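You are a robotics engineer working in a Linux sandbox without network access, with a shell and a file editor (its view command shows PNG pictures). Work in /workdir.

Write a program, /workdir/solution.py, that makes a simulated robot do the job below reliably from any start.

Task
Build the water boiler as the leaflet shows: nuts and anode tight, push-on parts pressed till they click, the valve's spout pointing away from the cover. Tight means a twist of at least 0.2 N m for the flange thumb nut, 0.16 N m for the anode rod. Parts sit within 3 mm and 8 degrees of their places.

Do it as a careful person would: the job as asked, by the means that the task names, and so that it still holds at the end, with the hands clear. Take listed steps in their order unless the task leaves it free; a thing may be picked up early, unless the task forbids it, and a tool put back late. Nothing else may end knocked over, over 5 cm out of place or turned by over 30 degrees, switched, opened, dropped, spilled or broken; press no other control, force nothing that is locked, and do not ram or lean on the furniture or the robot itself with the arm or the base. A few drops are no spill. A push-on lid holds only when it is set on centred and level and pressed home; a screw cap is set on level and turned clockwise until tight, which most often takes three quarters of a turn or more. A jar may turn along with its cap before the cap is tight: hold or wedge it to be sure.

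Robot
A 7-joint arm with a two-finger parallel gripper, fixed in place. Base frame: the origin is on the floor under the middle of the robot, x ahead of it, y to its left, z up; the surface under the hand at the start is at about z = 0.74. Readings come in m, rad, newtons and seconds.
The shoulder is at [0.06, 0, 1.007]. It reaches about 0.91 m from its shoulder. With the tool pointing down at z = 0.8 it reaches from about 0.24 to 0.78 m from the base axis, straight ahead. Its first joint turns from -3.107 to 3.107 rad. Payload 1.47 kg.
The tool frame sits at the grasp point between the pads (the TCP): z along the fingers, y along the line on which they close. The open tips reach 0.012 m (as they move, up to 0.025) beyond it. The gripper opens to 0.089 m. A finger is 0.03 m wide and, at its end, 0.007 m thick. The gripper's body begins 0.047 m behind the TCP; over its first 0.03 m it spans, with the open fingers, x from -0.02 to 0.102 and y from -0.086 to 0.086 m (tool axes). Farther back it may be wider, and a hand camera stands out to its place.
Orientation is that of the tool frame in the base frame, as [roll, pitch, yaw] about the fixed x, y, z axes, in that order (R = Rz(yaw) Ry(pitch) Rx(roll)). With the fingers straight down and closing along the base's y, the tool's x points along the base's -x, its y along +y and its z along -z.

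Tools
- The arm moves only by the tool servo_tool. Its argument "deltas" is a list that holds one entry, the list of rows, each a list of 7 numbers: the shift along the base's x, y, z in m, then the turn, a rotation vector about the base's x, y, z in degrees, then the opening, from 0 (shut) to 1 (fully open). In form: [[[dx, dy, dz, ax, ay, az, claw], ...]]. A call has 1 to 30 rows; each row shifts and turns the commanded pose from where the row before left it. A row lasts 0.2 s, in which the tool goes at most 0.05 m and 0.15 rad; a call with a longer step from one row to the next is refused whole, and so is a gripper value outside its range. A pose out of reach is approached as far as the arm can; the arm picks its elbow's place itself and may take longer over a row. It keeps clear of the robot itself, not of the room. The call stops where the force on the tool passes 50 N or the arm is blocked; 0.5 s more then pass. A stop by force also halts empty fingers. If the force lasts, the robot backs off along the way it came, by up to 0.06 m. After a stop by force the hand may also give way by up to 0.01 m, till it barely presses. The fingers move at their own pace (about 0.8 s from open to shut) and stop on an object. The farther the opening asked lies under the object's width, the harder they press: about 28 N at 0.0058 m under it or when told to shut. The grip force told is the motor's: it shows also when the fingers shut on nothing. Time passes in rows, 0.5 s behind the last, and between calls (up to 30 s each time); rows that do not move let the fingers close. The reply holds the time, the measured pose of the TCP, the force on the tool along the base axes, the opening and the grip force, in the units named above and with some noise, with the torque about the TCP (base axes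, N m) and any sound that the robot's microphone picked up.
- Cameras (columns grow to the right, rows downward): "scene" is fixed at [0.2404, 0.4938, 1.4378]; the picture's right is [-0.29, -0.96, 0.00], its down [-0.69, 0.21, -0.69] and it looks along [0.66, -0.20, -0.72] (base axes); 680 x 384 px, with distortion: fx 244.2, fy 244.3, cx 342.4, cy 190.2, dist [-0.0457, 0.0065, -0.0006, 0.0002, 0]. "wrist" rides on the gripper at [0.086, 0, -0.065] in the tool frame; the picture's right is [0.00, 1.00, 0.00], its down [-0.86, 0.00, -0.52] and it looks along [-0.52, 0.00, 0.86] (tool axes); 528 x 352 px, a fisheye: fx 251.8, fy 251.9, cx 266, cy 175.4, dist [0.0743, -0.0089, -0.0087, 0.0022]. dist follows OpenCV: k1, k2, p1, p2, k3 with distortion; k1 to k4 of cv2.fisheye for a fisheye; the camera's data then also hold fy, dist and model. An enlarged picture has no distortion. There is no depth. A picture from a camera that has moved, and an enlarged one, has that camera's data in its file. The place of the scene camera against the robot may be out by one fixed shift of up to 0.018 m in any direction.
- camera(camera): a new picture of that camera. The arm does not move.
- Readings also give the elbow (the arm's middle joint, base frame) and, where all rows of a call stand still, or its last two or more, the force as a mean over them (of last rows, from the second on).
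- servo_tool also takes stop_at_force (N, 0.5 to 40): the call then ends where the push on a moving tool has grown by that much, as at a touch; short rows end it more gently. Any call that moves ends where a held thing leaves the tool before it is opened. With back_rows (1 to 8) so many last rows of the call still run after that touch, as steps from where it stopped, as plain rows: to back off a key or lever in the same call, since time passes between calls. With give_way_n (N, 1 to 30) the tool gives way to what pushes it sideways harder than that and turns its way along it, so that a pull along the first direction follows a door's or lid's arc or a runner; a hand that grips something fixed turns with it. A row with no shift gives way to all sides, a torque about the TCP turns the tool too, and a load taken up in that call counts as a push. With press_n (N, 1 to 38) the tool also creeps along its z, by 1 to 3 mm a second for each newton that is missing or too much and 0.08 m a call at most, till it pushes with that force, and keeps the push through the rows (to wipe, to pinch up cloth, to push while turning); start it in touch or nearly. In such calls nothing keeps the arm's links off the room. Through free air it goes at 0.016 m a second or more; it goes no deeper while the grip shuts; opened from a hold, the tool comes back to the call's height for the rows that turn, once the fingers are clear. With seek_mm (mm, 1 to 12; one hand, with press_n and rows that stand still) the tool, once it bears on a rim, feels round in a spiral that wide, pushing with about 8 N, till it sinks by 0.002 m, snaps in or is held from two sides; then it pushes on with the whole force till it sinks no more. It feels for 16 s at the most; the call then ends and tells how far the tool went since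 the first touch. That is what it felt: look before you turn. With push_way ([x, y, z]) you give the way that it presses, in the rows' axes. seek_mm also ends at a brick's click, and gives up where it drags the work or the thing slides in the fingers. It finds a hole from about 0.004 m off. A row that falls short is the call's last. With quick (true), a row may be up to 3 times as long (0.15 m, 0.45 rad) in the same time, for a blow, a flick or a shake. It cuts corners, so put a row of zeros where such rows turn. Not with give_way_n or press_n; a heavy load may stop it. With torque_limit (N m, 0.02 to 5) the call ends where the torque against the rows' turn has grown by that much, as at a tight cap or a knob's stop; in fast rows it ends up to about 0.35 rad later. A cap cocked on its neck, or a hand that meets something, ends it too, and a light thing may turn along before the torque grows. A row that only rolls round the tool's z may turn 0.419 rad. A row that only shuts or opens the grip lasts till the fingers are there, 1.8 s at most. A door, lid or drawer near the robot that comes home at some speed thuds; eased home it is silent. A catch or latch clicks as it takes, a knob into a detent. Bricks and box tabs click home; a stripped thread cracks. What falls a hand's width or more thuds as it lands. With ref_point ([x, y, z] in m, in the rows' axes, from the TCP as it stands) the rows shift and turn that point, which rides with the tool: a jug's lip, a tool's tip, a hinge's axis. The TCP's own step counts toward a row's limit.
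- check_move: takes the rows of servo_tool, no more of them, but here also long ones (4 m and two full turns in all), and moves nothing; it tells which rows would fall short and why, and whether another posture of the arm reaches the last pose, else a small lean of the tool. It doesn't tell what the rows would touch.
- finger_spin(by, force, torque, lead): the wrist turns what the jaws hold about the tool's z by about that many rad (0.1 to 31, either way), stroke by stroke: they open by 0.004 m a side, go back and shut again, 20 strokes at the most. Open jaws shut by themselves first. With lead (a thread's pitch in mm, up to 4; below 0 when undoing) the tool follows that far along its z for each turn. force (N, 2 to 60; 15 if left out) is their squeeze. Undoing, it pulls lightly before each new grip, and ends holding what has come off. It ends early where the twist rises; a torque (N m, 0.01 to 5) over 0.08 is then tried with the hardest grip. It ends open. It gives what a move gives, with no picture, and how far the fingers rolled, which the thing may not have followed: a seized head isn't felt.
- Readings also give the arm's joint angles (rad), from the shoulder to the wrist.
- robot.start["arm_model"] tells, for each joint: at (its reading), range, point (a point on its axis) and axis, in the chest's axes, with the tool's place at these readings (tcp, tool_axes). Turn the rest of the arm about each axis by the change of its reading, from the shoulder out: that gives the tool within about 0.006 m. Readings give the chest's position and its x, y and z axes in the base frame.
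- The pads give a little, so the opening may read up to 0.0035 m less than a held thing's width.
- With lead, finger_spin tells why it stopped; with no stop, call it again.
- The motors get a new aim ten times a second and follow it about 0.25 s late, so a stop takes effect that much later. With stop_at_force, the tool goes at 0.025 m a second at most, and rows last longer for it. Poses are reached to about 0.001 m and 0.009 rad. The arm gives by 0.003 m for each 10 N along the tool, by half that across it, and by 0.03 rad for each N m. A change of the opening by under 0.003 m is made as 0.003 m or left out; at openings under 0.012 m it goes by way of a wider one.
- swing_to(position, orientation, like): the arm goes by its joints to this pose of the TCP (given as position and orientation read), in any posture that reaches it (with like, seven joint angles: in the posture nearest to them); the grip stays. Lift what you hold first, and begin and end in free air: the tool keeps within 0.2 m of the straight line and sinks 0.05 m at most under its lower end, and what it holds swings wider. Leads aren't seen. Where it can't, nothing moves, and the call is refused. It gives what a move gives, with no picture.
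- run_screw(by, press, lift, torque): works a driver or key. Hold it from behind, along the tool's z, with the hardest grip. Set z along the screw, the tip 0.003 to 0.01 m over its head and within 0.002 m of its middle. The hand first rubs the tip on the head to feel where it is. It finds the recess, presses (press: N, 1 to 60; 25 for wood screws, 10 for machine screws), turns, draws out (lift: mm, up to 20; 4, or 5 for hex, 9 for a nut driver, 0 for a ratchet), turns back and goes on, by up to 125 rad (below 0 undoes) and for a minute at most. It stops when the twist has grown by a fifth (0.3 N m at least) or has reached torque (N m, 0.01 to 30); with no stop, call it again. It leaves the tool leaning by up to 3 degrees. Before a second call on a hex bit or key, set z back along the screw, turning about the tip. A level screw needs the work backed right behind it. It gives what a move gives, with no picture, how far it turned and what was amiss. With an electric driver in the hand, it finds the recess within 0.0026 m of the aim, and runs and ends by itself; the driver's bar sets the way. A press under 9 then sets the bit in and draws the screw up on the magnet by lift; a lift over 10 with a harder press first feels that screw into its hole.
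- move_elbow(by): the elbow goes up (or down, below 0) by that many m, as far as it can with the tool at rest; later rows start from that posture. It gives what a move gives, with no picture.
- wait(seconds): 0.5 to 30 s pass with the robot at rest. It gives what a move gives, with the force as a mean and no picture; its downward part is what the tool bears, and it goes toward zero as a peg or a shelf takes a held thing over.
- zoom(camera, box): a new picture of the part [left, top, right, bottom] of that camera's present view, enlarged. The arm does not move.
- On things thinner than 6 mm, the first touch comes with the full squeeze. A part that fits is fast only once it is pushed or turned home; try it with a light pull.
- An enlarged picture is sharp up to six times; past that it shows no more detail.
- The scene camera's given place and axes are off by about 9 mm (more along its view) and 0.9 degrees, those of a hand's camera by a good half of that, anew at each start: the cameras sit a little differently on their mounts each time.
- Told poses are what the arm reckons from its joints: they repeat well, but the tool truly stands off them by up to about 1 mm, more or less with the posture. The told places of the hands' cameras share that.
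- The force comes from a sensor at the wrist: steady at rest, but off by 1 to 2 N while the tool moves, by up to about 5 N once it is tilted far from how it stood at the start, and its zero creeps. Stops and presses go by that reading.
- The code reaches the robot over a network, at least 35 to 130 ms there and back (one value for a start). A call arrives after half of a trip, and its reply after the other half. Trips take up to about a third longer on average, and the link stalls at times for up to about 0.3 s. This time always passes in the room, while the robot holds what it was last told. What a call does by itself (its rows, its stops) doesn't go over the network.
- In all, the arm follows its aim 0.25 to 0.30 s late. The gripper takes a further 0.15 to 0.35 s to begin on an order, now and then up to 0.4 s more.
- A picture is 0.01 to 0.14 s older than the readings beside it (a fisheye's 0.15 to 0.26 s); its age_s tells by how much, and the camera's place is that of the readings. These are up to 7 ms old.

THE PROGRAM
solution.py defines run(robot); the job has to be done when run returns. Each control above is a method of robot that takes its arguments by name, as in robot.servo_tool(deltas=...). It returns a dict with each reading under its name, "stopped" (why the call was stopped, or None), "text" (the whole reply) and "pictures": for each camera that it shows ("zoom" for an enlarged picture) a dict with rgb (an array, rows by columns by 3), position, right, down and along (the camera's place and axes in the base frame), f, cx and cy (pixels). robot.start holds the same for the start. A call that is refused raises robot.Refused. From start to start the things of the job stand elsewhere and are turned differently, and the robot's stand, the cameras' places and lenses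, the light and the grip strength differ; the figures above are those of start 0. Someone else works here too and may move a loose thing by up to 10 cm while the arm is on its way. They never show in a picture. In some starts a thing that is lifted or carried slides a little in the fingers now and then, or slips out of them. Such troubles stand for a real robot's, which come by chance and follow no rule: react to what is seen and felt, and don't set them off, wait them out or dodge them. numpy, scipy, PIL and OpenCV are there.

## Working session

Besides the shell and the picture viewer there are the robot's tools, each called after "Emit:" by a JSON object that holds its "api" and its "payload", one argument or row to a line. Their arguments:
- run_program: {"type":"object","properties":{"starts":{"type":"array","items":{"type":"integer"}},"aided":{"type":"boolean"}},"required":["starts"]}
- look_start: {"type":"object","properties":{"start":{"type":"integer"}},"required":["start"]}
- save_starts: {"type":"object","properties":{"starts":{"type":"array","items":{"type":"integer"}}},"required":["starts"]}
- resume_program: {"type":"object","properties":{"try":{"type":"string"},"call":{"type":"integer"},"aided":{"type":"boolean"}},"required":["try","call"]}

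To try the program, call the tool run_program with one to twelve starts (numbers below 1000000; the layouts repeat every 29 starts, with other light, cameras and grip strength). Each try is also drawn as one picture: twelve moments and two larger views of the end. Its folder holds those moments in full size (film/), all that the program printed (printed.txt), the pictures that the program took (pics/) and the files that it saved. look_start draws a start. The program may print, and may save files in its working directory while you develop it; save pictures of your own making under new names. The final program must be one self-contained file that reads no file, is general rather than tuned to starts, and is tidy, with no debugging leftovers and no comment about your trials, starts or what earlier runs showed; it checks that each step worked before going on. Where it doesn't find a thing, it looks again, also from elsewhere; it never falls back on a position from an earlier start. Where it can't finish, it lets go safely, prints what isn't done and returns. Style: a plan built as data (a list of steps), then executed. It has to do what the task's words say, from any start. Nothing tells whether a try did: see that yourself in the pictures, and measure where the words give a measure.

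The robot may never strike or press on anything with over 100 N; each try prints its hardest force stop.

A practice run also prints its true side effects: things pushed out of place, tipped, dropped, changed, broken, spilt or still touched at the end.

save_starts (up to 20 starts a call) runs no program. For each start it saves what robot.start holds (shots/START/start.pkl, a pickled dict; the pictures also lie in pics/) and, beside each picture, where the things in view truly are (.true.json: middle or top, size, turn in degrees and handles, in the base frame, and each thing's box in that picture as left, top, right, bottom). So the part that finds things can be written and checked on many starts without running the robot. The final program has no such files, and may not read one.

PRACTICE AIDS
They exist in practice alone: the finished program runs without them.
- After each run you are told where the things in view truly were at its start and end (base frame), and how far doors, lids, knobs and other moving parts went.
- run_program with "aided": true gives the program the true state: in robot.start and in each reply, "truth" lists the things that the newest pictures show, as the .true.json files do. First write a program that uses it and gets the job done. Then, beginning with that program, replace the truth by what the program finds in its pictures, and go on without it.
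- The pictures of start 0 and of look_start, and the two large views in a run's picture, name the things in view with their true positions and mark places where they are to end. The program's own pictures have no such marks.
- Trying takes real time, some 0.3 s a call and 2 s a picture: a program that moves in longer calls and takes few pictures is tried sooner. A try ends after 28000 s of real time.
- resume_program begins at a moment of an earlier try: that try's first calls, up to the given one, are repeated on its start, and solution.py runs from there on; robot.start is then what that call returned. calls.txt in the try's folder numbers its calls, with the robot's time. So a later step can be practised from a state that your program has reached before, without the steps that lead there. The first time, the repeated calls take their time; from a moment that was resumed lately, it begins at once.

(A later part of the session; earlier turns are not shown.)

```bash
cd /workdir && cp -al runs/040_* keep/; grep -E "PUT|take\[|STUDY|TROUBLE|suspect|release|held w|LOOKS|leant|servo|fit_held" runs/040_start210/log.txt | sed 's/ t [0-9.]* p \[[^]]*\]//; s/ tq \[[^]]*\]//' | cut -c1-190
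```

```text
  STUDY[214] gasket views 5 trust 0.93 at [ 0.573 -0.144  0.757] tilt 24 
  STUDY[238] anode views 5 trust 0.81 at [ 0.6   -0.12   0.752] tilt 84 
  STUDY[266] gasket views 5 trust 0.93 at [ 0.573 -0.144  0.757] tilt 24 
  [271] servo_tool {'stop_at_force': 2} f [0.4, 0.3, 0.5] w 0.0 22.0 | stopped in row 6: the force on the tool changed by as much as was asked; the commanded pose now lies on the row's line,
  STUDY[302] gasket views 5 trust 0.92 at [ 0.577 -0.165  0.757] tilt 24 
  STUDY[329] anode views 5 trust 0.82 at [ 0.601 -0.137  0.752] tilt 84 
  STUDY[360] gasket views 5 trust 0.93 at [ 0.577 -0.165  0.757] tilt 24 
  [364] servo_tool {'stop_at_force': 2} f [0.3, 0.4, -0.2] w 0.0 19.7 | stopped in row 6: the force on the tool changed by as much as was asked; the commanded pose now lies on the row's line
  STUDY[394] gasket views 5 trust 0.92 at [ 0.577 -0.173  0.757] tilt 24 
 take[394] gasket at [ 0.577 -0.173  0.757] tilt 24 lean 5 -16 roll -0.21 cost 3.5 w 57.8 65.8 grip [ 5.7  0.  22.6] 
   held w 0.0559 27.8 f [ 0.3 -0.2 -1. ] q [-0.66  0.6   0.3   1.78  0.02  0.91 -1.  ]
  [404] servo_tool {} f [0.1, 0.2, -0.9] w 0.0426 3.8 | stopped in row 3: the held thing left the tool; the commanded pose is now the measured one 
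   fit[409] fit_held gasket d [-0.9  0.1  3.5] [-0.6  0.2  6.4] 0.43
  [411] servo_tool {'stop_at_force': 4} f [0.1, 0.2, -0.7] w 0.0437 3.1 | stopped in row 5: the force on the tool changed by as much as was asked; the commanded pose now lies on the row's li
   release[411] foot [256.9 166.3   2.9] tilt 0.3 f [ 0.1  0.2 -0.7] 
  STUDY[437] gasket views 5 trust 0.98 at [ 0.638 -0.219  0.746] tilt 0 
 take[437] gasket at [ 0.638 -0.219  0.746] tilt 0 lean 0 0 roll 0.0 cost 3.2 w 57.8 73.8 grip [ 0.   0.  28.9] 
   held w 0.0437 3.2 f [ 0.3  0.2 -0.3] q [-0.45  0.72  0.1   1.57 -0.09  0.85  0.53]
   fit[450] fit_held gasket d [-2.3 -0.3 -2.6] [ 0.1  0.6 -0.3] 0.91
  [453] servo_tool {'stop_at_force': 5} f [-0.2, 0.0, 0.0] w 0.0437 4.2 | stopped in row 3: the force on the tool changed by as much as was asked; the commanded pose now lies on the row's li
   release[453] foot [-70.4   0.2  98.8] tilt 0.4 f [-0.2  0.   0. ] 
   LOOKS HOME gasket True
```

```bash
cd /workdir && rm -rf src_037 && cp -r src src_041 && ./mk.sh ex/hook.py && df -h /workdir | tail -1 && du -sh keep runs
```

```text
/dev/vda        252G   16G   67G  19% /
6.2G	keep
869M	runs
```

Emit:
{"api": "run_program", "payload": {
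  "starts": [217,218,219,220,221,222,223,224,225,226,227,228]
}}

```text
start 217: the program ran to its end; ended at 2561 s after 1283 calls; force stops 0; side effects: none; picture: runs/041_start217/film.png
truly, at the start (base frame, m): boiler tank middle [0.492, -0.004, 0.812], turned -84.0 degrees; flange gasket middle [0.353, -0.192, 0.746], turned 39.0 degrees; heating element middle [0.442, -0.353, 0.794], turned -85.0 degrees; insulating bush middle [0.657, 0.009, 0.746], turned -21.0 degrees; insulating bush middle [0.326, 0.284, 0.746], turned 109.0 degrees; insulating bush middle [0.442, 0.313, 0.746], turned -114.0 degrees; insulating bush middle [0.4, 0.545, 0.746], turned -13.0 degrees; red pipe collar middle [0.306, 0.201, 0.745], turned -17.0 degrees; blue pipe collar middle [0.445, 0.382, 0.745], turned 107.0 degrees; flange thumb nut middle [0.353, -0.404, 0.747], turned 73.0 degrees; flange thumb nut middle [0.327, -0.115, 0.747], turned 125.0 degrees; flange thumb nut middle [0.358, -0.271, 0.747], turned 19.0 degrees; flange thumb nut middle [0.71, -0.264, 0.747], turned -41.0 degrees; rod thermostat middle [0.357, 0.006, 0.759], turned -117.0 degrees; terminal cover middle [0.558, 0.262, 0.779], turned 111.0 degrees; thermostat knob middle [0.434, 0.236, 0.749], turned 21.0 degrees
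truly, at the end (base frame, m): boiler tank middle [0.492, -0.004, 0.812], turned -84.0 degrees; red pipe collar middle [0.554, -0.12, 0.845], turned 6.0 degrees; blue pipe collar middle [0.455, -0.131, 0.845], turned 37.0 degrees; terminal cover middle [0.484, 0.065, 0.879], turned 96.0 degrees; thermostat knob middle [0.484, 0.065, 0.929], turned -14.0 degrees; anode cap middle [0.517, -0.054, 0.853], turned 115.0 degrees; pilot lens middle [0.437, -0.062, 0.853], turned -92.0 degrees; safety valve middle [0.456, -0.138, 0.882], turned -85.0 degrees; pipe end cap middle [0.554, -0.12, 0.868], turned 26.0 degrees; rod holder middle [0.577, -0.287, 0.785], turned -84.0 degrees; element holder middle [0.442, -0.353, 0.777], turned -85.0 degrees

start 218: the program ran to its end; ended at 2527 s after 1293 calls; force stops 0; side effects: none; picture: runs/041_start218/film.png
truly, at the start (base frame, m): boiler tank middle [0.437, -0.045, 0.812], turned -86.0 degrees; flange gasket middle [0.293, -0.203, 0.746], turned 18.0 degrees; heating element middle [0.344, -0.51, 0.794], turned -107.0 degrees; insulating bush middle [0.248, 0.214, 0.746], turned -176.0 degrees; insulating bush middle [0.408, 0.358, 0.746], turned -21.0 degrees; insulating bush middle [0.292, 0.319, 0.746], turned -102.0 degrees; insulating bush middle [0.426, 0.46, 0.746], turned -142.0 degrees; red pipe collar middle [0.285, 0.006, 0.745], turned -51.0 degrees; blue pipe collar middle [0.344, 0.268, 0.745], turned -156.0 degrees; flange thumb nut middle [0.409, -0.306, 0.747], turned -180.0 degrees; flange thumb nut middle [0.57, -0.058, 0.747], turned 14.0 degrees; flange thumb nut middle [0.308, -0.329, 0.747], turned 174.0 degrees; flange thumb nut middle [0.384, -0.392, 0.747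], turned -53.0 degrees; rod thermostat middle [0.576, -0.44, 0.759], turned -94.0 degrees; terminal cover middle [0.567, 0.217, 0.779], turned 101.0 degrees; thermostat knob middle [0.295, 0.079, 0.749], turned -128.0 degrees
truly, at the end (base frame, m): boiler tank middle [0.437, -0.045, 0.812], turned -86.0 degrees; red pipe collar middle [0.495, -0.163, 0.845], turned 147.0 degrees; blue pipe collar middle [0.395, -0.169, 0.845], turned 129.0 degrees; terminal cover middle [0.432, 0.025, 0.879], turned 91.0 degrees; thermostat knob middle [0.433, 0.025, 0.928], turned 54.0 degrees; anode cap middle [0.46, -0.095, 0.853], turned 136.0 degrees; pilot lens middle [0.38, -0.101, 0.853], turned -67.0 degrees; safety valve middle [0.395, -0.178, 0.882], turned -88.0 degrees; pipe end cap middle [0.495, -0.163, 0.868], turned 15.0 degrees; rod holder middle [0.506, -0.333, 0.785], turned -88.0 degrees; element holder middle [0.343, -0.51, 0.777], turned -107.0 degrees

start 219: the program ran to its end; ended at 2708 s after 1408 calls; force stops 0; side effects: none; picture: runs/041_start219/film.png
truly, at the start (base frame, m): boiler tank middle [0.482, -0.102, 0.812], turned -96.0 degrees; flange gasket middle [0.286, -0.25, 0.746], turned 156.0 degrees; heating element middle [0.306, -0.426, 0.794], turned -83.0 degrees; insulating bush middle [0.399, 0.392, 0.746], turned -157.0 degrees; insulating bush middle [0.62, 0.046, 0.746], turned 15.0 degrees; insulating bush middle [0.423, 0.103, 0.746], turned 165.0 degrees; insulating bush middle [0.642, 0.299, 0.746], turned -116.0 degrees; red pipe collar middle [0.361, 0.231, 0.745], turned 168.0 degrees; blue pipe collar middle [0.554, 0.28, 0.745], turned -174.0 degrees; flange thumb nut middle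 [0.636, -0.425, 0.747], turned 88.0 degrees; flange thumb nut middle [0.322, -0.567, 0.747], turned 163.0 degrees; flange thumb nut middle [0.627, -0.258, 0.747], turned 151.0 degrees; flange thumb nut middle [0.528, -0.553, 0.747], turned -89.0 degrees; rod thermostat middle [0.554, -0.399, 0.759], turned -102.0 degrees; terminal cover middle [0.668, 0.171, 0.779], turned -169.0 degrees; thermostat knob middle [0.63, -0.002, 0.749], turned -6.0 degrees
truly, at the end (base frame, m): boiler tank middle [0.481, -0.102, 0.812], turned -96.0 degrees; red pipe collar middle [0.519, -0.229, 0.845], turned 87.0 degrees; blue pipe collar middle [0.419, -0.219, 0.845], turned 121.0 degrees; terminal cover middle [0.488, -0.033, 0.879], turned 174.0 degrees; thermostat knob middle [0.488, -0.033, 0.929], turned 29.0 degrees; anode cap middle [0.496, -0.156, 0.853], turned 69.0 degrees; pilot lens middle [0.416, -0.148, 0.853], turned 17.0 degrees; safety valve middle [0.419, -0.226, 0.882], turned -97.0 degrees; pipe end cap middle [0.519, -0.229, 0.868], turned 59.0 degrees; rod holder middle [0.495, -0.401, 0.785], turned -97.0 degrees; element holder middle [0.306, -0.426, 0.777], turned -83.0 degrees

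start 220: the program ran to its end; ended at 2517 s after 1279 calls; force stops 0; side effects: none; picture: runs/041_start220/film.png
truly, at the start (base frame, m): boiler tank middle [0.505, -0.063, 0.812], turned -94.0 degrees; flange gasket middle [0.358, -0.26, 0.746], turned 0.0 degrees; heating element middle [0.366, -0.481, 0.794], turned -89.0 degrees; insulating bush middle [0.658, 0.051, 0.746], turned -71.0 degrees; insulating bush middle [0.432, 0.423, 0.746], turned -78.0 degrees; insulating bush middle [0.467, 0.347, 0.746], turned 13.0 degrees; insulating bush middle [0.351, 0.145, 0.746], turned -78.0 degrees; red pipe collar middle [0.345, 0.244, 0.745], turned 79.0 degrees; blue pipe collar middle [0.543, 0.474, 0.745], turned -121.0 degrees; flange thumb nut middle [0.338, -0.123, 0.747], turned -151.0 degrees; flange thumb nut middle [0.392, -0.328, 0.747], turned 14.0 degrees; flange thumb nut middle [0.742, -0.233, 0.747], turned 149.0 degrees; flange thumb nut middle [0.474, -0.532, 0.747], turned 164.0 degrees; rod thermostat middle [0.656, -0.364, 0.759], turned -144.0 degrees; terminal cover middle [0.575, 0.215, 0.779], turned 106.0 degrees; thermostat knob middle [0.392, 0.345, 0.749], turned 136.0 degrees
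truly, at the end (base frame, m): boiler tank middle [0.504, -0.063, 0.812], turned -94.0 degrees; red pipe collar middle [0.546, -0.188, 0.845], turned 60.0 degrees; blue pipe collar middle [0.446, -0.181, 0.845], turned 169.0 degrees; terminal cover middle [0.508, 0.007, 0.879], turned 86.0 degrees; thermostat knob middle [0.508, 0.007, 0.929], turned 87.0 degrees; anode cap middle [0.52, -0.116, 0.853], turned 66.0 degrees; pilot lens middle [0.44, -0.111, 0.853], turned -117.0 degrees; safety valve middle [0.445, -0.189, 0.882], turned -96.0 degrees; pipe end cap middle [0.545, -0.188, 0.868], turned 78.0 degrees; rod holder middle [0.518, -0.376, 0.785], turned -93.0 degrees; element holder middle [0.366, -0.481, 0.777], turned -89.0 degrees

start 221: the program ran to its end; ended at 3106 s after 1606 calls; force stops 0; side effects: none; picture: runs/041_start221/film.png
truly, at the start (base frame, m): boiler tank middle [0.478, 0.084, 0.812], turned 93.0 degrees; flange gasket middle [0.512, -0.4, 0.746], turned 65.0 degrees; heating element middle [0.388, -0.382, 0.794], turned -81.0 degrees; insulating bush middle [0.321, 0.316, 0.746], turned 52.0 degrees; insulating bush middle [0.281, 0.105, 0.746], turned -7.0 degrees; insulating bush middle [0.36, 0.415, 0.746], turned -67.0 degrees; insulating bush middle [0.282, 0.498, 0.746], turned 120.0 degrees; red pipe collar middle [0.299, 0.429, 0.745], turned -83.0 degrees; blue pipe collar middle [0.325, 0.165, 0.745], turned -18.0 degrees; flange thumb nut middle [0.312, -0.05, 0.747], turned -138.0 degrees; flange thumb nut middle [0.617, -0.185, 0.747], turned 146.0 degrees; flange thumb nut middle [0.355, -0.283, 0.747], turned -45.0 degrees; flange thumb nut middle [0.639, -0.302, 0.747], turned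 163.0 degrees; rod thermostat middle [0.674, -0.047, 0.759], turned -132.0 degrees; terminal cover middle [0.546, 0.384, 0.779], turned 105.0 degrees; thermostat knob middle [0.411, 0.599, 0.749], turned 175.0 degrees
truly, at the end (base frame, m): boiler tank middle [0.478, 0.084, 0.812], turned 93.0 degrees; red pipe collar middle [0.422, 0.203, 0.845], turned -149.0 degrees; blue pipe collar middle [0.522, 0.208, 0.845], turned 154.0 degrees; terminal cover middle [0.482, 0.014, 0.879], turned 91.0 degrees; thermostat knob middle [0.482, 0.014, 0.929], turned 103.0 degrees; anode cap middle [0.456, 0.135, 0.853], turned 176.0 degrees; pilot lens middle [0.536, 0.139, 0.853], turned -86.0 degrees; safety valve middle [0.522, 0.216, 0.882], turned 91.0 degrees; pipe end cap middle [0.422, 0.203, 0.868], turned -54.0 degrees; water boiler leaflet middle [0.832, 0.171, 0.873], turned -83.0 degrees

start 222: the program ran to its end; ended at 3304 s after 1819 calls; force stops 0; side effects: none; picture: runs/041_start222/film.png
truly, at the start (base frame, m): boiler tank middle [0.453, 0.058, 0.812], turned -91.0 degrees; flange gasket middle [0.654, -0.08, 0.746], turned -8.0 degrees; heating element middle [0.371, -0.418, 0.794], turned -87.0 degrees; insulating bush middle [0.529, 0.333, 0.746], turned -49.0 degrees; insulating bush middle [0.602, 0.467, 0.746], turned -133.0 degrees; insulating bush middle [0.345, 0.374, 0.746], turned -131.0 degrees; red pipe collar middle [0.302, 0.559, 0.745], turned -118.0 degrees; blue pipe collar middle [0.588, 0.551, 0.745], turned 6.0 degrees; flange thumb nut middle [0.665, -0.277, 0.747], turned 40.0 degrees; flange thumb nut middle [0.68, -0.177, 0.747], turned -17.0 degrees; flange thumb nut middle [0.431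, -0.152, 0.747], turned -157.0 degrees; flange thumb nut middle [0.318, -0.095, 0.747], turned 76.0 degrees; rod thermostat middle [0.334, -0.325, 0.759], turned -180.0 degrees; terminal cover middle [0.654, 0.349, 0.779], turned 33.0 degrees; thermostat knob middle [0.424, 0.398, 0.749], turned 160.0 degrees; anode rod middle [0.522, -0.447, 0.752], turned -30.0 degrees
truly, at the end (base frame, m): boiler tank middle [0.453, 0.058, 0.812], turned -91.0 degrees; red pipe collar middle [0.501, -0.065, 0.845], turned -146.0 degrees; blue pipe collar middle [0.401, -0.063, 0.845], turned 19.0 degrees; terminal cover middle [0.454, 0.128, 0.879], turned -2.0 degrees; thermostat knob middle [0.454, 0.128, 0.929], turned 177.0 degrees; anode cap middle [0.472, 0.005, 0.853], turned 49.0 degrees; pilot lens middle [0.392, 0.007, 0.853], turned -96.0 degrees; safety valve middle [0.401, -0.071, 0.882], turned -91.0 degrees; pipe end cap middle [0.501, -0.065, 0.868], turned -31.0 degrees; rod holder middle [0.543, -0.253, 0.785], turned -87.0 degrees

start 223: the program ran to its end; ended at 2605 s after 1271 calls; force stops 0; side effects: none; picture: runs/041_start223/film.png
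truly, at the start (base frame, m): boiler tank middle [0.422, -0.022, 0.812], turned 11.0 degrees; flange gasket middle [0.692, -0.43, 0.746], turned -89.0 degrees; heating element middle [0.382, -0.478, 0.794], turned -83.0 degrees; insulating bush middle [0.373, 0.188, 0.746], turned -137.0 degrees; insulating bush middle [0.271, 0.15, 0.746], turned -20.0 degrees; insulating bush middle [0.44, 0.348, 0.746], turned 135.0 degrees; insulating bush middle [0.298, 0.234, 0.746], turned -71.0 degrees; red pipe collar middle [0.239, 0.351, 0.745], turned 156.0 degrees; blue pipe collar middle [0.356, 0.404, 0.745], turned 52.0 degrees; flange thumb nut middle [0.333, -0.245, 0.747], turned -175.0 degrees; flange thumb nut middle [0.418, -0.209, 0.747], turned -66.0 degrees; flange thumb nut middle [0.552, -0.143, 0.747], turned -69.0 degrees; rod thermostat middle [0.658, -0.176, 0.759], turned 157.0 degrees; terminal cover middle [0.595, 0.43, 0.779], turned -167.0 degrees; thermostat knob middle [0.451, 0.232, 0.749], turned -89.0 degrees; anode rod middle [0.548, -0.397, 0.751], turned -92.0 degrees
truly, at the end (base frame, m): boiler tank middle [0.422, -0.022, 0.812], turned 11.0 degrees; red pipe collar middle [0.532, 0.051, 0.845], turned 49.0 degrees; blue pipe collar middle [0.551, -0.048, 0.845], turned 68.0 degrees; terminal cover middle [0.353, -0.035, 0.879], turned -169.0 degrees; thermostat knob middle [0.353, -0.035, 0.929], turned -78.0 degrees; anode cap middle [0.469, 0.008, 0.853], turned -3.0 degrees; pilot lens middle [0.484, -0.071, 0.853], turned 33.0 degrees; safety valve middle [0.559, -0.047, 0.882], turned 9.0 degrees; pipe end cap middle [0.532, 0.05, 0.868], turned -62.0 degrees; rod holder middle [0.556, -0.268, 0.785], turned -83.0 degrees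; water boiler leaflet middle [0.819, 0.025, 0.873], turned -83.0 degrees

start 224: the program ran to its end; ended at 2497 s after 1251 calls; force stops 0; side effects: none; picture: runs/041_start224/film.png
truly, at the start (base frame, m): boiler tank middle [0.429, 0.355, 0.812], turned -43.0 degrees; flange gasket middle [0.651, 0.357, 0.746], turned 94.0 degrees; heating element middle [0.631, -0.019, 0.794], turned -49.0 degrees; insulating bush middle [0.015, 0.623, 0.746], turned 28.0 degrees; insulating bush middle [0.251, 0.31, 0.746], turned -159.0 degrees; insulating bush middle [0.046, 0.524, 0.746], turned 123.0 degrees; insulating bush middle [0.057, 0.678, 0.746], turned 13.0 degrees; red pipe collar middle [0.159, 0.536, 0.745], turned 78.0 degrees; blue pipe collar middle [0.112, 0.613, 0.745], turned 12.0 degrees; flange thumb nut middle [0.797, 0.209, 0.747], turned -81.0 degrees; flange thumb nut middle [0.351, 0.235, 0.747], turned 160.0 degrees; flange thumb nut middle [0.482, 0.143, 0.747], turned -43.0 degrees; flange thumb nut middle [0.566, 0.124, 0.747], turned 13.0 degrees; rod thermostat middle [0.568, 0.47, 0.759], turned -127.0 degrees; terminal cover middle [0.341, 0.622, 0.779], turned -40.0 degrees; thermostat knob middle [0.188, 0.439, 0.749], turned 159.0 degrees
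truly, at the end (base frame, m): boiler tank middle [0.429, 0.354, 0.812], turned -42.0 degrees; red pipe collar middle [0.553, 0.309, 0.845], turned 116.0 degrees; blue pipe collar middle [0.486, 0.235, 0.845], turned 8.0 degrees; terminal cover middle [0.378, 0.401, 0.879], turned -42.0 degrees; thermostat knob middle [0.378, 0.401, 0.929], turned 116.0 degrees; anode cap middle [0.481, 0.334, 0.853], turned 92.0 degrees; pilot lens middle [0.427, 0.275, 0.853], turned 69.0 degrees; safety valve middle [0.491, 0.23, 0.882], turned -44.0 degrees; pipe end cap middle [0.553, 0.309, 0.868], turned -177.0 degrees; rod holder middle [0.68, 0.199, 0.785], turned -43.0 degrees; element holder middle [0.631, -0.019, 0.777], turned -49.0 degrees

start 225: the program ran to its end; ended at 2428 s after 1242 calls; force stops 0; side effects: none; picture: runs/041_start225/film.png
truly, at the start (base frame, m): boiler tank middle [0.516, -0.002, 0.812], turned 26.0 degrees; flange gasket middle [0.38, -0.227, 0.746], turned -84.0 degrees; heating element middle [0.322, -0.478, 0.794], turned -98.0 degrees; insulating bush middle [0.379, 0.299, 0.746], turned 73.0 degrees; insulating bush middle [0.296, -0.018, 0.746], turned -9.0 degrees; insulating bush middle [0.685, 0.22, 0.746], turned -67.0 degrees; insulating bush middle [0.474, 0.399, 0.746], turned -100.0 degrees; red pipe collar middle [0.314, 0.379, 0.745], turned -110.0 degrees; blue pipe collar middle [0.562, 0.45, 0.745], turned 71.0 degrees; flange thumb nut middle [0.264, -0.262, 0.747], turned 35.0 degrees; flange thumb nut middle [0.291, -0.079, 0.747], turned 102.0 degrees; flange thumb nut middle [0.669, -0.21, 0.747], turned -88.0 degrees; flange thumb nut middle [0.293, -0.21, 0.747], turned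 104.0 degrees; rod thermostat middle [0.41, -0.334, 0.759], turned 128.0 degrees; terminal cover middle [0.575, 0.26, 0.779], turned -97.0 degrees; thermostat knob middle [0.401, 0.395, 0.749], turned 99.0 degrees
truly, at the end (base frame, m): boiler tank middle [0.516, -0.002, 0.812], turned 25.0 degrees; red pipe collar middle [0.605, 0.096, 0.845], turned 163.0 degrees; blue pipe collar middle [0.648, 0.005, 0.845], turned 113.0 degrees; terminal cover middle [0.452, -0.032, 0.879], turned -153.0 degrees; thermostat knob middle [0.453, -0.032, 0.929], turned 35.0 degrees; anode cap middle [0.554, 0.039, 0.853], turned 140.0 degrees; pilot lens middle [0.588, -0.034, 0.853], turned 65.0 degrees; safety valve middle [0.655, 0.009, 0.882], turned 25.0 degrees; pipe end cap middle [0.604, 0.096, 0.868], turned 74.0 degrees; water boiler leaflet middle [0.826, 0.043, 0.873], turned -96.0 degrees; rod holder middle [0.509, -0.305, 0.785], turned -94.0 degrees

start 226: the program ran to its end; ended at 2853 s after 1456 calls; force stops 0; side effects: none; picture: runs/041_start226/film.png
truly, at the start (base frame, m): boiler tank middle [0.632, 0.066, 0.812], turned -173.0 degrees; flange gasket middle [0.754, -0.256, 0.746], turned 55.0 degrees; heating element middle [0.5, -0.252, 0.794], turned -66.0 degrees; insulating bush middle [0.38, 0.299, 0.746], turned -123.0 degrees; insulating bush middle [0.401, 0.516, 0.746], turned 155.0 degrees; insulating bush middle [0.758, 0.451, 0.746], turned 51.0 degrees; insulating bush middle [0.404, 0.155, 0.746], turned 51.0 degrees; red pipe collar middle [0.49, 0.574, 0.745], turned -8.0 degrees; blue pipe collar middle [0.624, 0.555, 0.745], turned -105.0 degrees; flange thumb nut middle [0.43, -0.09,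 0.747], turned -142.0 degrees; flange thumb nut middle [0.395, 0.006, 0.747], turned -102.0 degrees; flange thumb nut middle [0.49, -0.403, 0.747], turned -142.0 degrees; flange thumb nut middle [0.525, -0.102, 0.747], turned -20.0 degrees; rod thermostat middle [0.703, -0.123, 0.759], turned 77.0 degrees; terminal cover middle [0.655, 0.29, 0.779], turned -50.0 degrees; thermostat knob middle [0.487, 0.314, 0.749], turned -19.0 degrees
truly, at the end (base frame, m): boiler tank middle [0.632, 0.066, 0.812], turned -173.0 degrees; red pipe collar middle [0.517, 0.002, 0.845], turned -60.0 degrees; blue pipe collar middle [0.506, 0.102, 0.845], turned -128.0 degrees; terminal cover middle [0.702, 0.074, 0.879], turned -82.0 degrees; thermostat knob middle [0.702, 0.074, 0.929], turned -57.0 degrees; anode cap middle [0.583, 0.04, 0.853], turned 63.0 degrees; pilot lens middle [0.574, 0.119, 0.853], turned 91.0 degrees; safety valve middle [0.499, 0.101, 0.883], turned -173.0 degrees; pipe end cap middle [0.517, 0.002, 0.868], turned 11.0 degrees; element holder middle [0.5, -0.252, 0.777], turned -66.0 degrees

start 227: the program ran to its end; ended at 2733 s after 1428 calls; force stops 1, the hardest at 56 N; side effects: none; picture: runs/041_start227/film.png
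truly, at the start (base frame, m): boiler tank middle [0.434, -0.004, 0.812], turned -85.0 degrees; flange gasket middle [0.247, -0.06, 0.746], turned -11.0 degrees; heating element middle [0.359, -0.479, 0.794], turned -90.0 degrees; insulating bush middle [0.224, 0.287, 0.746], turned -129.0 degrees; insulating bush middle [0.561, 0.125, 0.746], turned 101.0 degrees; insulating bush middle [0.291, 0.125, 0.746], turned 46.0 degrees; insulating bush middle [0.235, 0.14, 0.746], turned -158.0 degrees; red pipe collar middle [0.608, 0.181, 0.745], turned -20.0 degrees; blue pipe collar middle [0.439, 0.475, 0.745], turned 161.0 degrees; flange thumb nut middle [0.396, -0.23, 0.747], turned -29.0 degrees; flange thumb nut middle [0.309, -0.272, 0.747], turned 70.0 degrees; flange thumb nut middle [0.439, -0.3, 0.747], turned 178.0 degrees; flange thumb nut middle [0.559, -0.425, 0.747], turned -159.0 degrees; rod thermostat middle [0.592, -0.206, 0.759], turned -130.0 degrees; terminal cover middle [0.41, 0.305, 0.779], turned 135.0 degrees; thermostat knob middle [0.289, 0.037, 0.749], turned -6.0 degrees
truly, at the end (base frame, m): boiler tank middle [0.433, -0.004, 0.812], turned -85.0 degrees; red pipe collar middle [0.495, -0.121, 0.845], turned 84.0 degrees; blue pipe collar middle [0.395, -0.13, 0.845], turned -62.0 degrees; terminal cover middle [0.427, 0.065, 0.879], turned 95.0 degrees; thermostat knob middle [0.427, 0.065, 0.928], turned 146.0 degrees; anode cap middle [0.458, -0.054, 0.853], turned 164.0 degrees; pilot lens middle [0.379, -0.062, 0.853], turned -106.0 degrees; safety valve middle [0.396, -0.138, 0.882], turned -86.0 degrees; pipe end cap middle [0.495, -0.121, 0.868], turned -86.0 degrees; rod holder middle [0.516, -0.288, 0.785], turned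 -85.0 degrees; element holder middle [0.359, -0.479, 0.777], turned -90.0 degrees

start 228: the program ran to its end; ended at 2655 s after 1401 calls; force stops 1, the hardest at 50 N; side effects: none; picture: runs/041_start228/film.png
truly, at the start (base frame, m): boiler tank middle [0.438, 0.416, 0.812], turned -129.0 degrees; flange gasket middle [0.406, 0.161, 0.746], turned -23.0 degrees; heating element middle [0.602, 0.096, 0.794], turned -42.0 degrees; insulating bush middle [0.594, 0.344, 0.746], turned 125.0 degrees; insulating bush middle [0.363, 0.54, 0.746], turned 119.0 degrees; insulating bush middle [0.068, 0.425, 0.746], turned -90.0 degrees; insulating bush middle [0.301, 0.777, 0.746], turned 107.0 degrees; red pipe collar middle [0.225, 0.638, 0.745], turned 144.0 degrees; blue pipe collar middle [-0.004, 0.489, 0.745], turned 11.0 degrees; flange thumb nut middle [0.321, 0.233, 0.747], turned 126.0 degrees; flange thumb nut middle [0.565, 0.311, 0.747], turned 33.0 degrees; flange thumb nut middle [0.452, 0.216, 0.747], turned -22.0 degrees; rod thermostat middle [0.829, 0.181, 0.759], turned 63.0 degrees; terminal cover middle [0.211, 0.491, 0.779], turned 61.0 degrees; thermostat knob middle [0.051, 0.65, 0.749], turned 129.0 degrees; anode rod middle [0.3, 0.216, 0.752], turned -130.0 degrees
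truly, at the end (base frame, m): boiler tank middle [0.437, 0.416, 0.812], turned -129.0 degrees; red pipe collar middle [0.399, 0.29, 0.845], turned 99.0 degrees; blue pipe collar middle [0.321, 0.354, 0.845], turned -39.0 degrees; terminal cover middle [0.482, 0.471, 0.879], turned 51.0 degrees; thermostat knob middle [0.482, 0.471, 0.929], turned 75.0 degrees; anode cap middle [0.42, 0.363, 0.853], turned 103.0 degrees; pilot lens middle [0.358, 0.414, 0.853], turned 150.0 degrees; safety valve middle [0.317, 0.348, 0.882], turned -131.0 degrees; pipe end cap middle [0.399, 0.29, 0.868], turned -7.0 degrees
```

```bash
cd /workdir && (cp -al runs/041_* keep/ 2>/dev/null; true) && ./tr.sh 041 | cut -c1-220 | head -90; for s in $(seq 217 228); do tail -1 keep/041_start$s/log.txt; done | sort | uniq -c
```

```text
217: The boiler is built.
218: The boiler is built.
219: The boiler is built.
    [932]  {} f [1.3, -1.0, 0.4] w 0.0377 0.1 | stopped in row 4: the held thing left the tool
  TROUBLE[932] the cover is not in the fingers [put_on, insert, travel, glide, check_hold]
    [1007]  {} f [1.8, -0.7, 0.4] w 0.0099 0.0 | heard: thud / stopped in row 30: the held thing left the tool
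  TROUBLE[1007] the lamp is not in the fingers [restage, set_down, travel, glide, check_hold]
  TROUBLE[1324] the valve is not in the fingers [restage, set_down, travel, glide, check_hold]
    [1325]  {stop_at_force: 15} f [2.0, -0.5, -0.3] w 0.0215 0.0 | stopped in row 1: the held thing left the tool
220: The boiler is built.
  TROUBLE[1050] the blue collar is caught on its way [attempt, put_on]
221: The boiler is built.
  TROUBLE[880] the fingers did not close on the lamp as they should [put_on, clear_round_tank, restage, take]
  TROUBLE[1027] the fingers did not close on the lamp as they should [put_on, fetch, restage, take]
     x2
  TROUBLE[1322] the blue collar is caught on its way [attempt, put_on]
222: The boiler is built.
    [238]  {} f [-0.1, 0.1, 0.4] w 0.01 0.1 | stopped in row 2: the held thing left the tool
  TROUBLE[238] the bush is not in the fingers [put_on, insert, travel, glide, check_hold]
    [930]  {} f [0.2, 0.2, 0.1] w 0.0112 0.2 | stopped in row 2: the held thing left the tool
  TROUBLE[930] the thermostat is not in the fingers [restage, set_down, travel, glide, check_hold]
    [1230]  {} f [0.0, 0.3, -0.4] w 0.0264 0.1 | stopped in row 7: the held thing left the tool
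  TROUBLE[1230] the knob is not in the fingers [put_on, insert, travel, glide, check_hold]
  TROUBLE[1263] the knob is no longer where it was [put_on, fetch, restage, take]
    [1690]  {} f [0.3, 0.0, -0.5] w 0.0212 0.0 | stopped in row 2: the held thing left the tool
  TROUBLE[1690] the valve is not in the fingers [put_on, insert, travel, glide, check_hold]
223: The boiler is built.
224: The boiler is built.
225: The boiler is built.
    [913]  {} f [0.5, 0.1, 0.1] w 0.0087 0.0 | stopped in row 11: the held thing left the tool
  TROUBLE[913] the lamp is not in the fingers [restage, set_down, travel, glide, check_hold]
226: The boiler is built.
    [118]  {} f [-0.8, 0.2, 0.1] w 0.0428 0.0 | stopped in row 2: the held thing left the tool
  TROUBLE[118] the gasket is not in the fingers [put_on, insert, travel, glide, check_hold]
    [173]  {} f [-0.9, 0.2, 0.2] w 0.0232 0.3 | stopped in row 3: the held thing left the tool
  TROUBLE[173] the element is not in the fingers [put_on, insert, travel, glide, check_hold]
    [214]  {} f [-1.0, 0.3, -0.1] w 0.026 0.1 | stopped in row 6: the held thing left the tool
  TROUBLE[214] the element is not in the fingers [put_on, insert, travel, glide, check_hold]
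    [992]  {} f [-0.7, -0.7, -0.1] w 0.0368 0.0 | stopped in row 3: the held thing left the tool
  TROUBLE[992] the cover is not in the fingers [put_on, insert, travel, glide, check_hold]
    [1332]  {} f [-0.9, -0.8, 0.0] w 0.0216 0.2 | stopped in row 20: the held thing left the tool
  TROUBLE[1332] the valve is not in the fingers [restage, set_down, travel, glide, check_hold]
227: The boiler is built.
  TROUBLE[564] the fingers did not close on the nut as they should [attempt, put_on, fetch, take]
  TROUBLE[1141] the blue collar is caught on its way [attempt, put_on]
    [1316]  {} f [0.4, 0.7, 10.4] w 0.0299 27.4 | heard: pop 
228: The boiler is built.
  TROUBLE[216] the bush is no longer where it was [attempt, put_on, fetch, take]
    [304]  {} f [0.2, -0.1, -0.1] w 0.0159 1.3 | heard: thud 
  TROUBLE[304] the bush is not in the fingers [put_on, insert, travel, glide, check_hold]
    [305]  {stop_at_force: 15} f [0.1, -0.5, -0.2] w 0.01 0.0 | stopped in row 1: the held thing left the tool
    [422]  {} f [0.3, -0.4, 0.7] w 0.01 0.0 | heard: thud / stopped in row 29: the held thing left the tool
  TROUBLE[422] the bush is not in the fingers [put_on, insert, travel, glide, check_hold]
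     12 The boiler is built.
```

```bash
cd /workdir && for s in 220 221 227; do echo "-- $s"; ./lg.sh 041 $s '=== blue' '=== red' | grep -v look_at_tank | cut -c1-150 | head -26; done
```

```text
-- 220
=== blue collar [1003] t 2089.6 cpu 129
 take[1008] blue collar at [0.544 0.475 0.744] tilt 0 lean 0 0 roll 0.0 cost 1.4 w 36.0 52.0 grip [-0. -0. 27.4] 
 fit[1012] take blue collar d [-0.9 -0.9 0.4] [ 0. 0. -0.] 0.81
 held w 0.0353 16.8 f [-0.3 1. -0.4] q [ 0.74 0.95 0.06 1.17 -0.05 1.03 0.1 ]
 fit[1022] fit_held blue collar d [-0.8 -0.4 0.8] [0.1 0.2 0.1] 0.92
 fit[1022] sight gasket d [ 0.2 -0.2 -0.1] [ 0. 0. -0.] 0.9
 [1025] sv {'stop_at_force': 5} f [-0.3, 1.2, -0.6] w 0.0348 16.3 | stopped in row 4 touch
 foot [122.7 -49.7 129.6]
 release[1025] foot [122.7 -49.7 129.6] tilt 0.4 f [-0.3 1.2 -0.6] 
 STUDY[1050] blue collar views 5 trust 0.96 at [ 0.447 -0.182 0.874] tilt 19 
TROUBLE[1050] the blue collar is caught on its way ['build', 'persist', '<lambda>', 'attempt', 'put_on']
blue collar: the blue collar is caught on its way.
 STUDY[1075] blue collar views 5 trust 0.97 at [ 0.447 -0.182 0.874] tilt 19 
 take[1079] blue collar at [ 0.447 -0.182 0.872] tilt 19 lean -20 -1 roll -0.0 cost 1.5 w 36.0 52.0 grip [ 0.1 -0. 27.4] 
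 fit[1083] take blue collar d [-0.8 -0.2 0.6] [ 0.1 -2. -1.6] 0.93
 held w 0.036 20.2 f [-0.5 1.3 -1.2] q [-0.43 0.22 0.04 1.93 -0.11 1.33 -0.25]
 fit[1092] fit_held blue collar d [-1.5 0.7 0.4] [-0.3 -0.3 -0.2] 0.91
 fit[1092] sight gasket d [-0.1 -0.3 -0.1] [ 0. 0. -0.] 0.85
 [1095] sv {'stop_at_force': 5} f [-0.5, 1.1, -0.7] w 0.036 20.6 | stopped in row 3 touch
 foot [122.3 -49.6 131.5]
 release[1095] foot [122.3 -49.6 131.5] tilt 0.3 f [-0.5 1.1 -0.7] 
 STUDY[1119] blue collar views 5 trust 0.95 at [ 0.446 -0.182 0.846] tilt 0 
 ON PLACE 99.7 0.94563635557996
 fit[1122] looks_home blue collar d [ 0.5 0.2 -0.4] [0.9 0.2 0. ] 0.83
 LOOKS HOME blue collar True
The blue collar is in place.
-- 221
=== blue collar [1276] t 2577.3 cpu 218
 take[1283] blue collar at [0.325 0.165 0.744] tilt 0 lean 0 0 roll 0.0 cost 1.9 w 36.0 52.0 grip [ 0. 0. 27.4] 
 fit[1287] take blue collar d [ 1.5 -0.4 -0.1] [ 0. 0. -0.] 0.85
 held w 0.036 27.5 f [-0.5 -0.1 0.1] q [ 0.47 -0.09 0.09 2.81 0.01 0.42 -2.24]
 fit[1297] fit_held blue collar d [-0.3 -0.6 -0.2] [0.4 0.4 0.1] 0.86
 fit[1297] sight gasket d [-0. -0.1 -0. ] [ 0. 0. -0.] 0.93
 [1300] sv {'stop_at_force': 5} f [-0.2, 0.0, 0.2] w 0.036 27.5 | stopped in row 4 touch
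 foot [122.1 -50.4 131.4]
 release[1300] foot [122.1 -50.4 131.4] tilt 0.1 f [-0.2 0. 0.2] 
 STUDY[1322] blue collar views 5 trust 0.96 at [0.524 0.208 0.874] tilt 20 
TROUBLE[1322] the blue collar is caught on its way ['build', 'persist', '<lambda>', 'attempt', 'put_on']
blue collar: the blue collar is caught on its way.
 STUDY[1344] blue collar views 5 trust 0.94 at [0.524 0.208 0.873] tilt 24 
 STUDY[1371] blue collar views 5 trust 0.95 at [0.524 0.208 0.873] tilt 24 
 take[1371] blue collar at [0.524 0.208 0.873] tilt 24 lean -20 3 roll -0.14 cost 1.6 w 36.0 52.0 grip [-4.2 0. 26.4] 
 fit[1374] take blue collar d [-1.1 -0.2 -1.1] [-0.7 -2.2 -0.4] 0.94
 held w 0.0348 27.2 f [ 0.1 -1.1 0. ] q [0.23 0.44 0.09 1.63 0.21 1.36 0.24]
 fit[1383] fit_held blue collar d [-0.9 -0.9 -1.4] [-0.1 -0.4 0.2] 0.85
 fit[1383] sight gasket d [ 0.5 -0. -0.2] [ 0. -0. 0.] 0.91
 [1386] sv {'stop_at_force': 5} f [0.1, -0.7, 0.2] w 0.0348 27.2 | stopped in row 3 touch
 foot [122.1 -48.8 130.3]
 release[1386] foot [122.1 -48.8 130.3] tilt 0.7 f [ 0.1 -0.7 0.2] 
 STUDY[1408] blue collar views 5 trust 0.92 at [0.522 0.209 0.846] tilt 0 
 ON PLACE 99.7 0.9205592117454341
 fit[1411] looks_home blue collar d [0.3 0.7 0. ] [ 1.3 2.1 -0. ] 0.7
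 LOOKS HOME blue collar True
-- 227
=== blue collar [1093] t 2201.7 cpu 148
 take[1098] blue collar at [0.439 0.475 0.745] tilt 0 lean 5 5 roll 0.0 cost 2.1 w 36.0 52.0 grip [-4.5 0. 28.3] 
 fit[1102] take blue collar d [-1.1 0.4 0.2] [0. 0. 0.] 0.86
 held w 0.036 27.4 f [ 1.3 -0.2 1.5] q [ 1.05 0.71 -0.16 1.6 0.02 0.86 1.78]
 fit[1115] fit_held blue collar d [ 0.1 -0.7 0.1] [0.6 0.2 0.2] 0.81
 fit[1115] sight gasket d [ 0.2 -0.3 -0.1] [ 0. 0. -0.] 0.84
 [1118] sv {'stop_at_force': 5} f [1.5, -0.3, 1.5] w 0.036 27.3 | stopped in row 4 touch
 foot [121.9 -50.4 130.4]
 release[1118] foot [121.9 -50.4 130.4] tilt 0.3 f [ 1.5 -0.3 1.5] 
 STUDY[1141] blue collar views 5 trust 0.96 at [ 0.396 -0.131 0.872] tilt 17 
TROUBLE[1141] the blue collar is caught on its way ['build', 'persist', '<lambda>', 'attempt', 'put_on']
blue collar: the blue collar is caught on its way.
 STUDY[1167] blue collar views 5 trust 0.95 at [ 0.396 -0.131 0.872] tilt 17 
 take[1171] blue collar at [ 0.396 -0.131 0.87 ] tilt 17 lean -15 -1 roll 0.14 cost 1.6 w 36.0 52.0 grip [ 0. -0. 26.4] 
 fit[1175] take blue collar d [-0.9 0.3 1.1] [ 0. -0. 2.7] 0.75
 held w 0.036 27.3 f [1. 0.3 1.1] q [-0.55 -0.04 0.24 2.26 -0.08 1.21 0.24]
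 fit[1184] fit_held blue collar d [ 0.3 -1. 0.6] [ 0.9 0.8 -1. ] 0.92
 fit[1184] sight gasket d [ 0.2 0.2 -0.2] [ 0. 0. -0.] 0.88
 [1187] sv {'stop_at_force': 5} f [1.0, -0.1, 1.7] w 0.036 27.4 | stopped in row 4 touch
 foot [121.7 -50.2 130.5]
 release[1187] foot [121.7 -50.2 130.5] tilt 0.0 f [ 1. -0.1 1.7] 
 STUDY[1217] blue collar views 5 trust 0.87 at [ 0.395 -0.131 0.846] tilt 0 
 ON PLACE 100.0 0.8714926141840758
 fit[1220] looks_home blue collar d [ 0.1 0. -0.6] [ 1.4 0.7 -0. ] 0.76
 LOOKS HOME blue collar True
The blue collar is in place.
```

```bash
cd /workdir && ./lg.sh 041 227 '=== pipe cap' 'zzz' | grep -v "look_at_tank" | cut -c1-170 | head -60; echo; grep -E "lamp" keep/041_start221/log.txt | cut -c1-170 | head -40
```

```text
=== pipe cap [1268] t 2492.2 cpu 198
 STUDY[1295] pipe cap views 5 trust 0.88 at [0.279 0.428 0.754] tilt 0 
 take[1295] pipe cap at [0.279 0.428 0.754] tilt 0 lean 0 0 roll 0.0 cost 0.6 w 30.2 46.2 grip [ 0. 0. 34.3] 
 fit[1298] take pipe cap d [ 0.3 -0.6 -0.7] [-0. 0. 0.] 0.75
 held w 0.0299 27.2 f [ 1.4 -0.1 1.8] q [ 0.75 0.35 0.35 2.2 -0.2 0.63 0.19]
 fit[1308] fit_held pipe cap d [-1.8 0.6 -2.3] [-0. 0.7 -0.2] 0.84
 fit[1308] sight gasket d [ 0.5 0.1 -0.3] [0. 0. 0.] 0.71
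 [1311] sv {'stop_at_force': 5} f [1.4, -0.1, 2.1] w 0.0299 27.3 | stopped in row 4 touch
 foot [122.1 49.1 131.6]
 [1312] sv {'stop_at_force': 5} f [1.1, -0.3, 1.8] w 0.0299 27.5 | stopped in row 3 touch
 foot [122.5 49.5 131.6]
 [1313] sv {'press_n': 8, 'seek_mm': 3} f [1.6, -0.1, 2.8] w 0.0299 27.1 | went: [-0.0015, 0.0, 0.0001] / stopped in row 10: it sank and bears again, or is held from two 
 foot [122.5 48.5 115.9]
 [1314] sv {'stop_at_force': 5} f [1.4, 0.1, 2.7] w 0.0299 27.3 | stopped in row 1 touch
 foot [122.4 48.5 115.9]
 nudge [ 0. 0. -2.5] -> [-0.2 0. 3.5] z 891.1
 [1316] sv {} f [0.4, 0.7, 10.4] w 0.0299 27.4 | heard: pop 
 foot [122.8 49. 115.7]
 nudge [-0. 0. -2.5] -> [-1. 0.6 8.5] z 891.0
 [1317] sv {} f [-1.3, 1.5, 13.9] w 0.0299 27.1 | heard: snap 
 foot [122.8 49.2 115.6]
 nudge [-0.2 0.1 -2.5] -> [-2.7 1.4 12. ] z 890.9
 nudge [-0.5 0.3 -2.5] -> [-4. 1. 16.8] z 890.7
 [1319] sv {} f [-4.1, 1.4, 21.1] w 0.0299 27.3 | heard: snap 
 foot [122.3 49.1 114.1]
 nudge [-0.8 0.2 -2.5] -> [-5.5 1.3 19.2] z 889.4
 nudge [ 1.6 -0.6 8.6] -> [0.6 0.3 4.7] z 889.5
 release[1320] foot [122.3 49.1 114.2] tilt 1.4 f [2. 0.4 6.6] 
 fit[1325] looks_home pipe cap d [ 0.1 0.1 -0.6] [-0.3 -0.9 -0. ] 0.67
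 LOOKS HOME pipe cap True
The pipe cap is in place.
=== valve [1325] t 2580.6 cpu 205
 take[1330] valve at [0.24 0.218 0.751] tilt 89 lean -40 49 roll 0.0 cost 4.6 w 30.0 46.0 grip [-19.9 -0. 46. ] 
 fit[1334] take valve d [ 0.1 -0.6 1.1] [-0.7 0.3 -0.2] 0.85
 held w 0.0299 27.4 f [1.1 0.1 1.3] q [ 0.68 0.34 0.3 2.24 -0.23 1.28 -0.05]
 fit[1344] fit_held valve d [-0.9 0.4 -1.5] [0.1 0.6 0.5] 0.88
 [1346] sv {'stop_at_force': 4} f [1.7, -0.7, 2.9] w 0.0299 27.7 | stopped in row 5 touch
 foot [-331.7 -60.7 -0.6]
 release[1346] foot [-331.7 -60.7 -0.6] tilt 0.4 f [ 1.7 -0.7 2.9] 
 STUDY[1375] valve views 5 trust 0.85 at [0.346 0.324 0.768] tilt 0 
 take[1375] valve at [0.346 0.324 0.768] tilt 0 lean 0 0 roll 0.0 cost 0.6 w 30.0 46.0 grip [ 0. -0. 46.3] 
 fit[1379] take valve d [-0.1 -0.4 -0.4] [ 0. -0. 0.] 0.78
 held w 0.0299 27.5 f [1.3 0.1 0. ] q [ 0.49 0.17 0.36 2.41 -0.1 0.58 0.4 ]
 fit[1389] fit_held valve d [-0.4 -0.2 -0.5] [-0.1 -0.1 0.1] 0.85
 fit[1389] sight gasket d [ 0. -0.2 -0.1] [-0. -0. -0.] 0.81
 [1392] sv {'stop_at_force': 5} f [2.1, 0.5, -4.0] w 0.0299 27.2 | stopped in row 5 touch
 foot [121.5 -51.1 123.7]
 [1393] sv {'stop_at_force': 5} f [1.4, 0.7, -2.5] w 0.0299 27.5 | stopped in row 3 touch
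 foot [121.4 -51.2 122.8]
 release[1393] foot [121.4 -51.2 122.8] tilt 0.4 f [ 1.4 0.7 -2.5] 
 fit[1401] spout_error gasket d [ 0.2 -0.3 2.1] [0. 0. 0.] 0.93
 SPOUT[1402] -1.5
 [1407] sv {'stop_at_force': 5} f [1.4, 0.4, 2.0] w 0.0 23.0 | stopped in row 11 touch
 nudge [-0. 0. -2.5] -> [0.4 1.2 3.2] z 939.8
 nudge [ 0.1 0.2 -2.5] -> [-1.1 -0.2 6.6] z 939.8
 nudge [-0.2 -0. -2.5] -> [-1.5 -0.6 11. ] z 939.8
 nudge [-0.3 -0.1 -2.5] -> [-0.7 -0.8 13.4] z 939.4
 nudge [-0.1 -0.2 -2.5] -> [-1.1 -0.5 17.1] z 939.2
 nudge [-0.2 -0.1 -2.5] -> [-3.3 0.5 23.1] z 939.0
 nudge [-0.7 0.1 -2.5] -> [-5.1 1.4 27.2] z 938.9

survey tank:0.86 leaflet:0.93 cover:0.92 element:0.91 rack:0.72 stand:0.48 thermostat:0.85 blue collar:0.85 red collar:0.84 anode cap:0.83 anode:0.74 valve:0.85 gasket:0.
 take[868] lamp at [ 0.484 -0.15   0.749] tilt 87 lean 40 41 roll 0.06 cost 11.6 w 27.0 35.0 grip [ -0.8 -11.7  30.2] 
   fit[875] take lamp d [-0.3 -0.7 -0.5] [-0.1 -0.   0.3] 0.79
TROUBLE[880] the fingers did not close on the lamp as they should ['put_on', 'clear_round_tank', 'restage', 'g', 'take']
cover: the fingers did not close on the lamp as they should.
  STUDY[904] lamp views 5 trust 0.89 at [ 0.484 -0.147  0.749] tilt 90 
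=== lamp [940] t 1989.9 cpu 141
  STUDY[978] lamp views 5 trust 0.89 at [ 0.482 -0.147  0.749] tilt 90 
  STUDY[1014] lamp views 5 trust 0.88 at [ 0.473 -0.147  0.749] tilt 90 
 take[1014] lamp at [ 0.473 -0.147  0.749] tilt 90 lean -40 -40 roll 0.0 cost 9.7 w 27.0 35.0 grip [ 0.7 11.7 29.2] 
   fit[1022] take lamp d [-0.6  0.4  0.5] [-0.7  0.2 -1. ] 0.85
TROUBLE[1027] the fingers did not close on the lamp as they should ['put_on', 'fetch', 'restage', 'g', 'take']
lamp: the fingers did not close on the lamp as they should.
  STUDY[1054] lamp views 5 trust 0.89 at [ 0.475 -0.143  0.749] tilt 90 
  STUDY[1086] lamp views 4 trust 0.88 at [ 0.502 -0.151  0.75 ] tilt 90 
 take[1086] lamp at [ 0.502 -0.151  0.75 ] tilt 90 lean 15 15 roll -0.0 cost 11.9 w 27.0 35.0 grip [ 12.1 -11.7  28.5] 
TROUBLE[1095] the fingers did not close on the lamp as they should ['put_on', 'fetch', 'restage', 'g', 'take']
lamp: the fingers did not close on the lamp as they should.
  STUDY[1119] lamp views 4 trust 0.88 at [ 0.496 -0.147  0.749] tilt 90 
  STUDY[1150] lamp views 4 trust 0.90 at [ 0.493 -0.147  0.749] tilt 90 
 take[1150] lamp at [ 0.493 -0.147  0.749] tilt 90 lean -10 -10 roll 0.01 cost 6.0 w 27.0 35.0 grip [-12.2  11.7  25.2] 
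   fit[1155] take lamp d [-0.1  0.   0.4] [-1.2  0.1 -0.9] 0.88
   fit[1166] fit_held lamp d [1.1 0.  0.5] [ 7.2 -5.3 -0.1] 0.71
  STUDY[1201] lamp views 5 trust 0.92 at [0.413 0.337 0.749] tilt 90 
 take[1201] lamp at [0.413 0.337 0.749] tilt 90 lean 60 -29 roll -0.0 cost 4.6 w 17.6 33.6 grip [ 0.7  0.  40. ] 
   fit[1205] take lamp d [-0.2 -0.  -0.2] [0.7 0.4 0.4] 0.9
   fit[1215] fit_held lamp d [-1.2 -0.8  0. ] [ 0.1  1.2 -0.2] 0.8
   fit[1238] looks_home lamp d [ 0.3 -0.9 -0.3] [-2.7  0.9  0.1] 0.76
   LOOKS HOME lamp True
The lamp is in place.
```

```bash
cd /workdir && for s in 227 228; do ./lg.sh 041 $s '=== valve' 'zzz' | grep -v "look_at_tank" | cut -c1-230 | tail -13; echo; done
```

```text
 nudge [-0. -0. 0.4] -> [-0.4 0.6 0.5] z 934.9
 [1419] sv {} f [1.3, 0.4, 1.6] w 0.0 0.2 | stops so far: 1, the hardest at 56 N 
 [1420] sv {} f [1.4, 0.3, 1.8] w 0.0496 0.0 | stops so far: 1, the hardest at 56 N 
 fit[1422] looks_home valve d [ 0.2 -0.2 -0.3] [0.2 0. 1. ] 0.88
 LOOKS HOME valve True
 [1423] sv {} f [1.6, 0.3, 1.6] w 0.0887 0.1 | stops so far: 1, the hardest at 56 N 
 [1424] sv {} f [1.8, -0.4, 1.0] w 0.0887 0.1 | stops so far: 1, the hardest at 56 N 
 [1425] sv {} f [1.8, 0.0, 0.9] w 0.0887 0.0 | stops so far: 1, the hardest at 56 N 
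 fit[1426] spout_error gasket d [ 0.2 0. -7.4] [0. 0. 0.] 0.93
 SPOUT[1427] -1.5
The valve is in place.
 [1428] sv {'stop_at_force': 15} f [1.8, 0.0, 1.0] w 0.0887 0.0 | stops so far: 1, the hardest at 56 N 
The boiler is built.

 [1391] sv {} f [0.2, -0.4, -0.3] w 0.0 22.5 | stops so far: 1, the hardest at 50 N 
 [1392] sv {} f [0.2, -0.4, -0.5] w 0.05 0.1 | stops so far: 1, the hardest at 50 N 
 fit[1394] looks_home valve d [-0.1 0.1 0.1] [-0. 0. -2.3] 0.89
 LOOKS HOME valve True
 [1395] sv {} f [0.1, -0.5, -0.3] w 0.0888 0.2 | stops so far: 1, the hardest at 50 N 
 [1396] sv {} f [-0.1, -0.5, -0.1] w 0.0888 0.0 | stops so far: 1, the hardest at 50 N 
 [1397] sv {} f [0.1, -0.3, 0.0] w 0.0888 0.0 | stops so far: 1, the hardest at 50 N 
 [1398] sv {} f [0.1, -0.3, -0.1] w 0.0888 0.1 | stops so far: 1, the hardest at 50 N 
 fit[1399] spout_error gasket d [ 0.3 -0. -6.8] [0. 0. 0.] 0.91
 SPOUT[1400] -1.0
The valve is in place.
 [1401] sv {'stop_at_force': 15} f [0.3, -0.4, 0.1] w 0.0888 0.0 | stops so far: 1, the hardest at 50 N 
The boiler is built.
```

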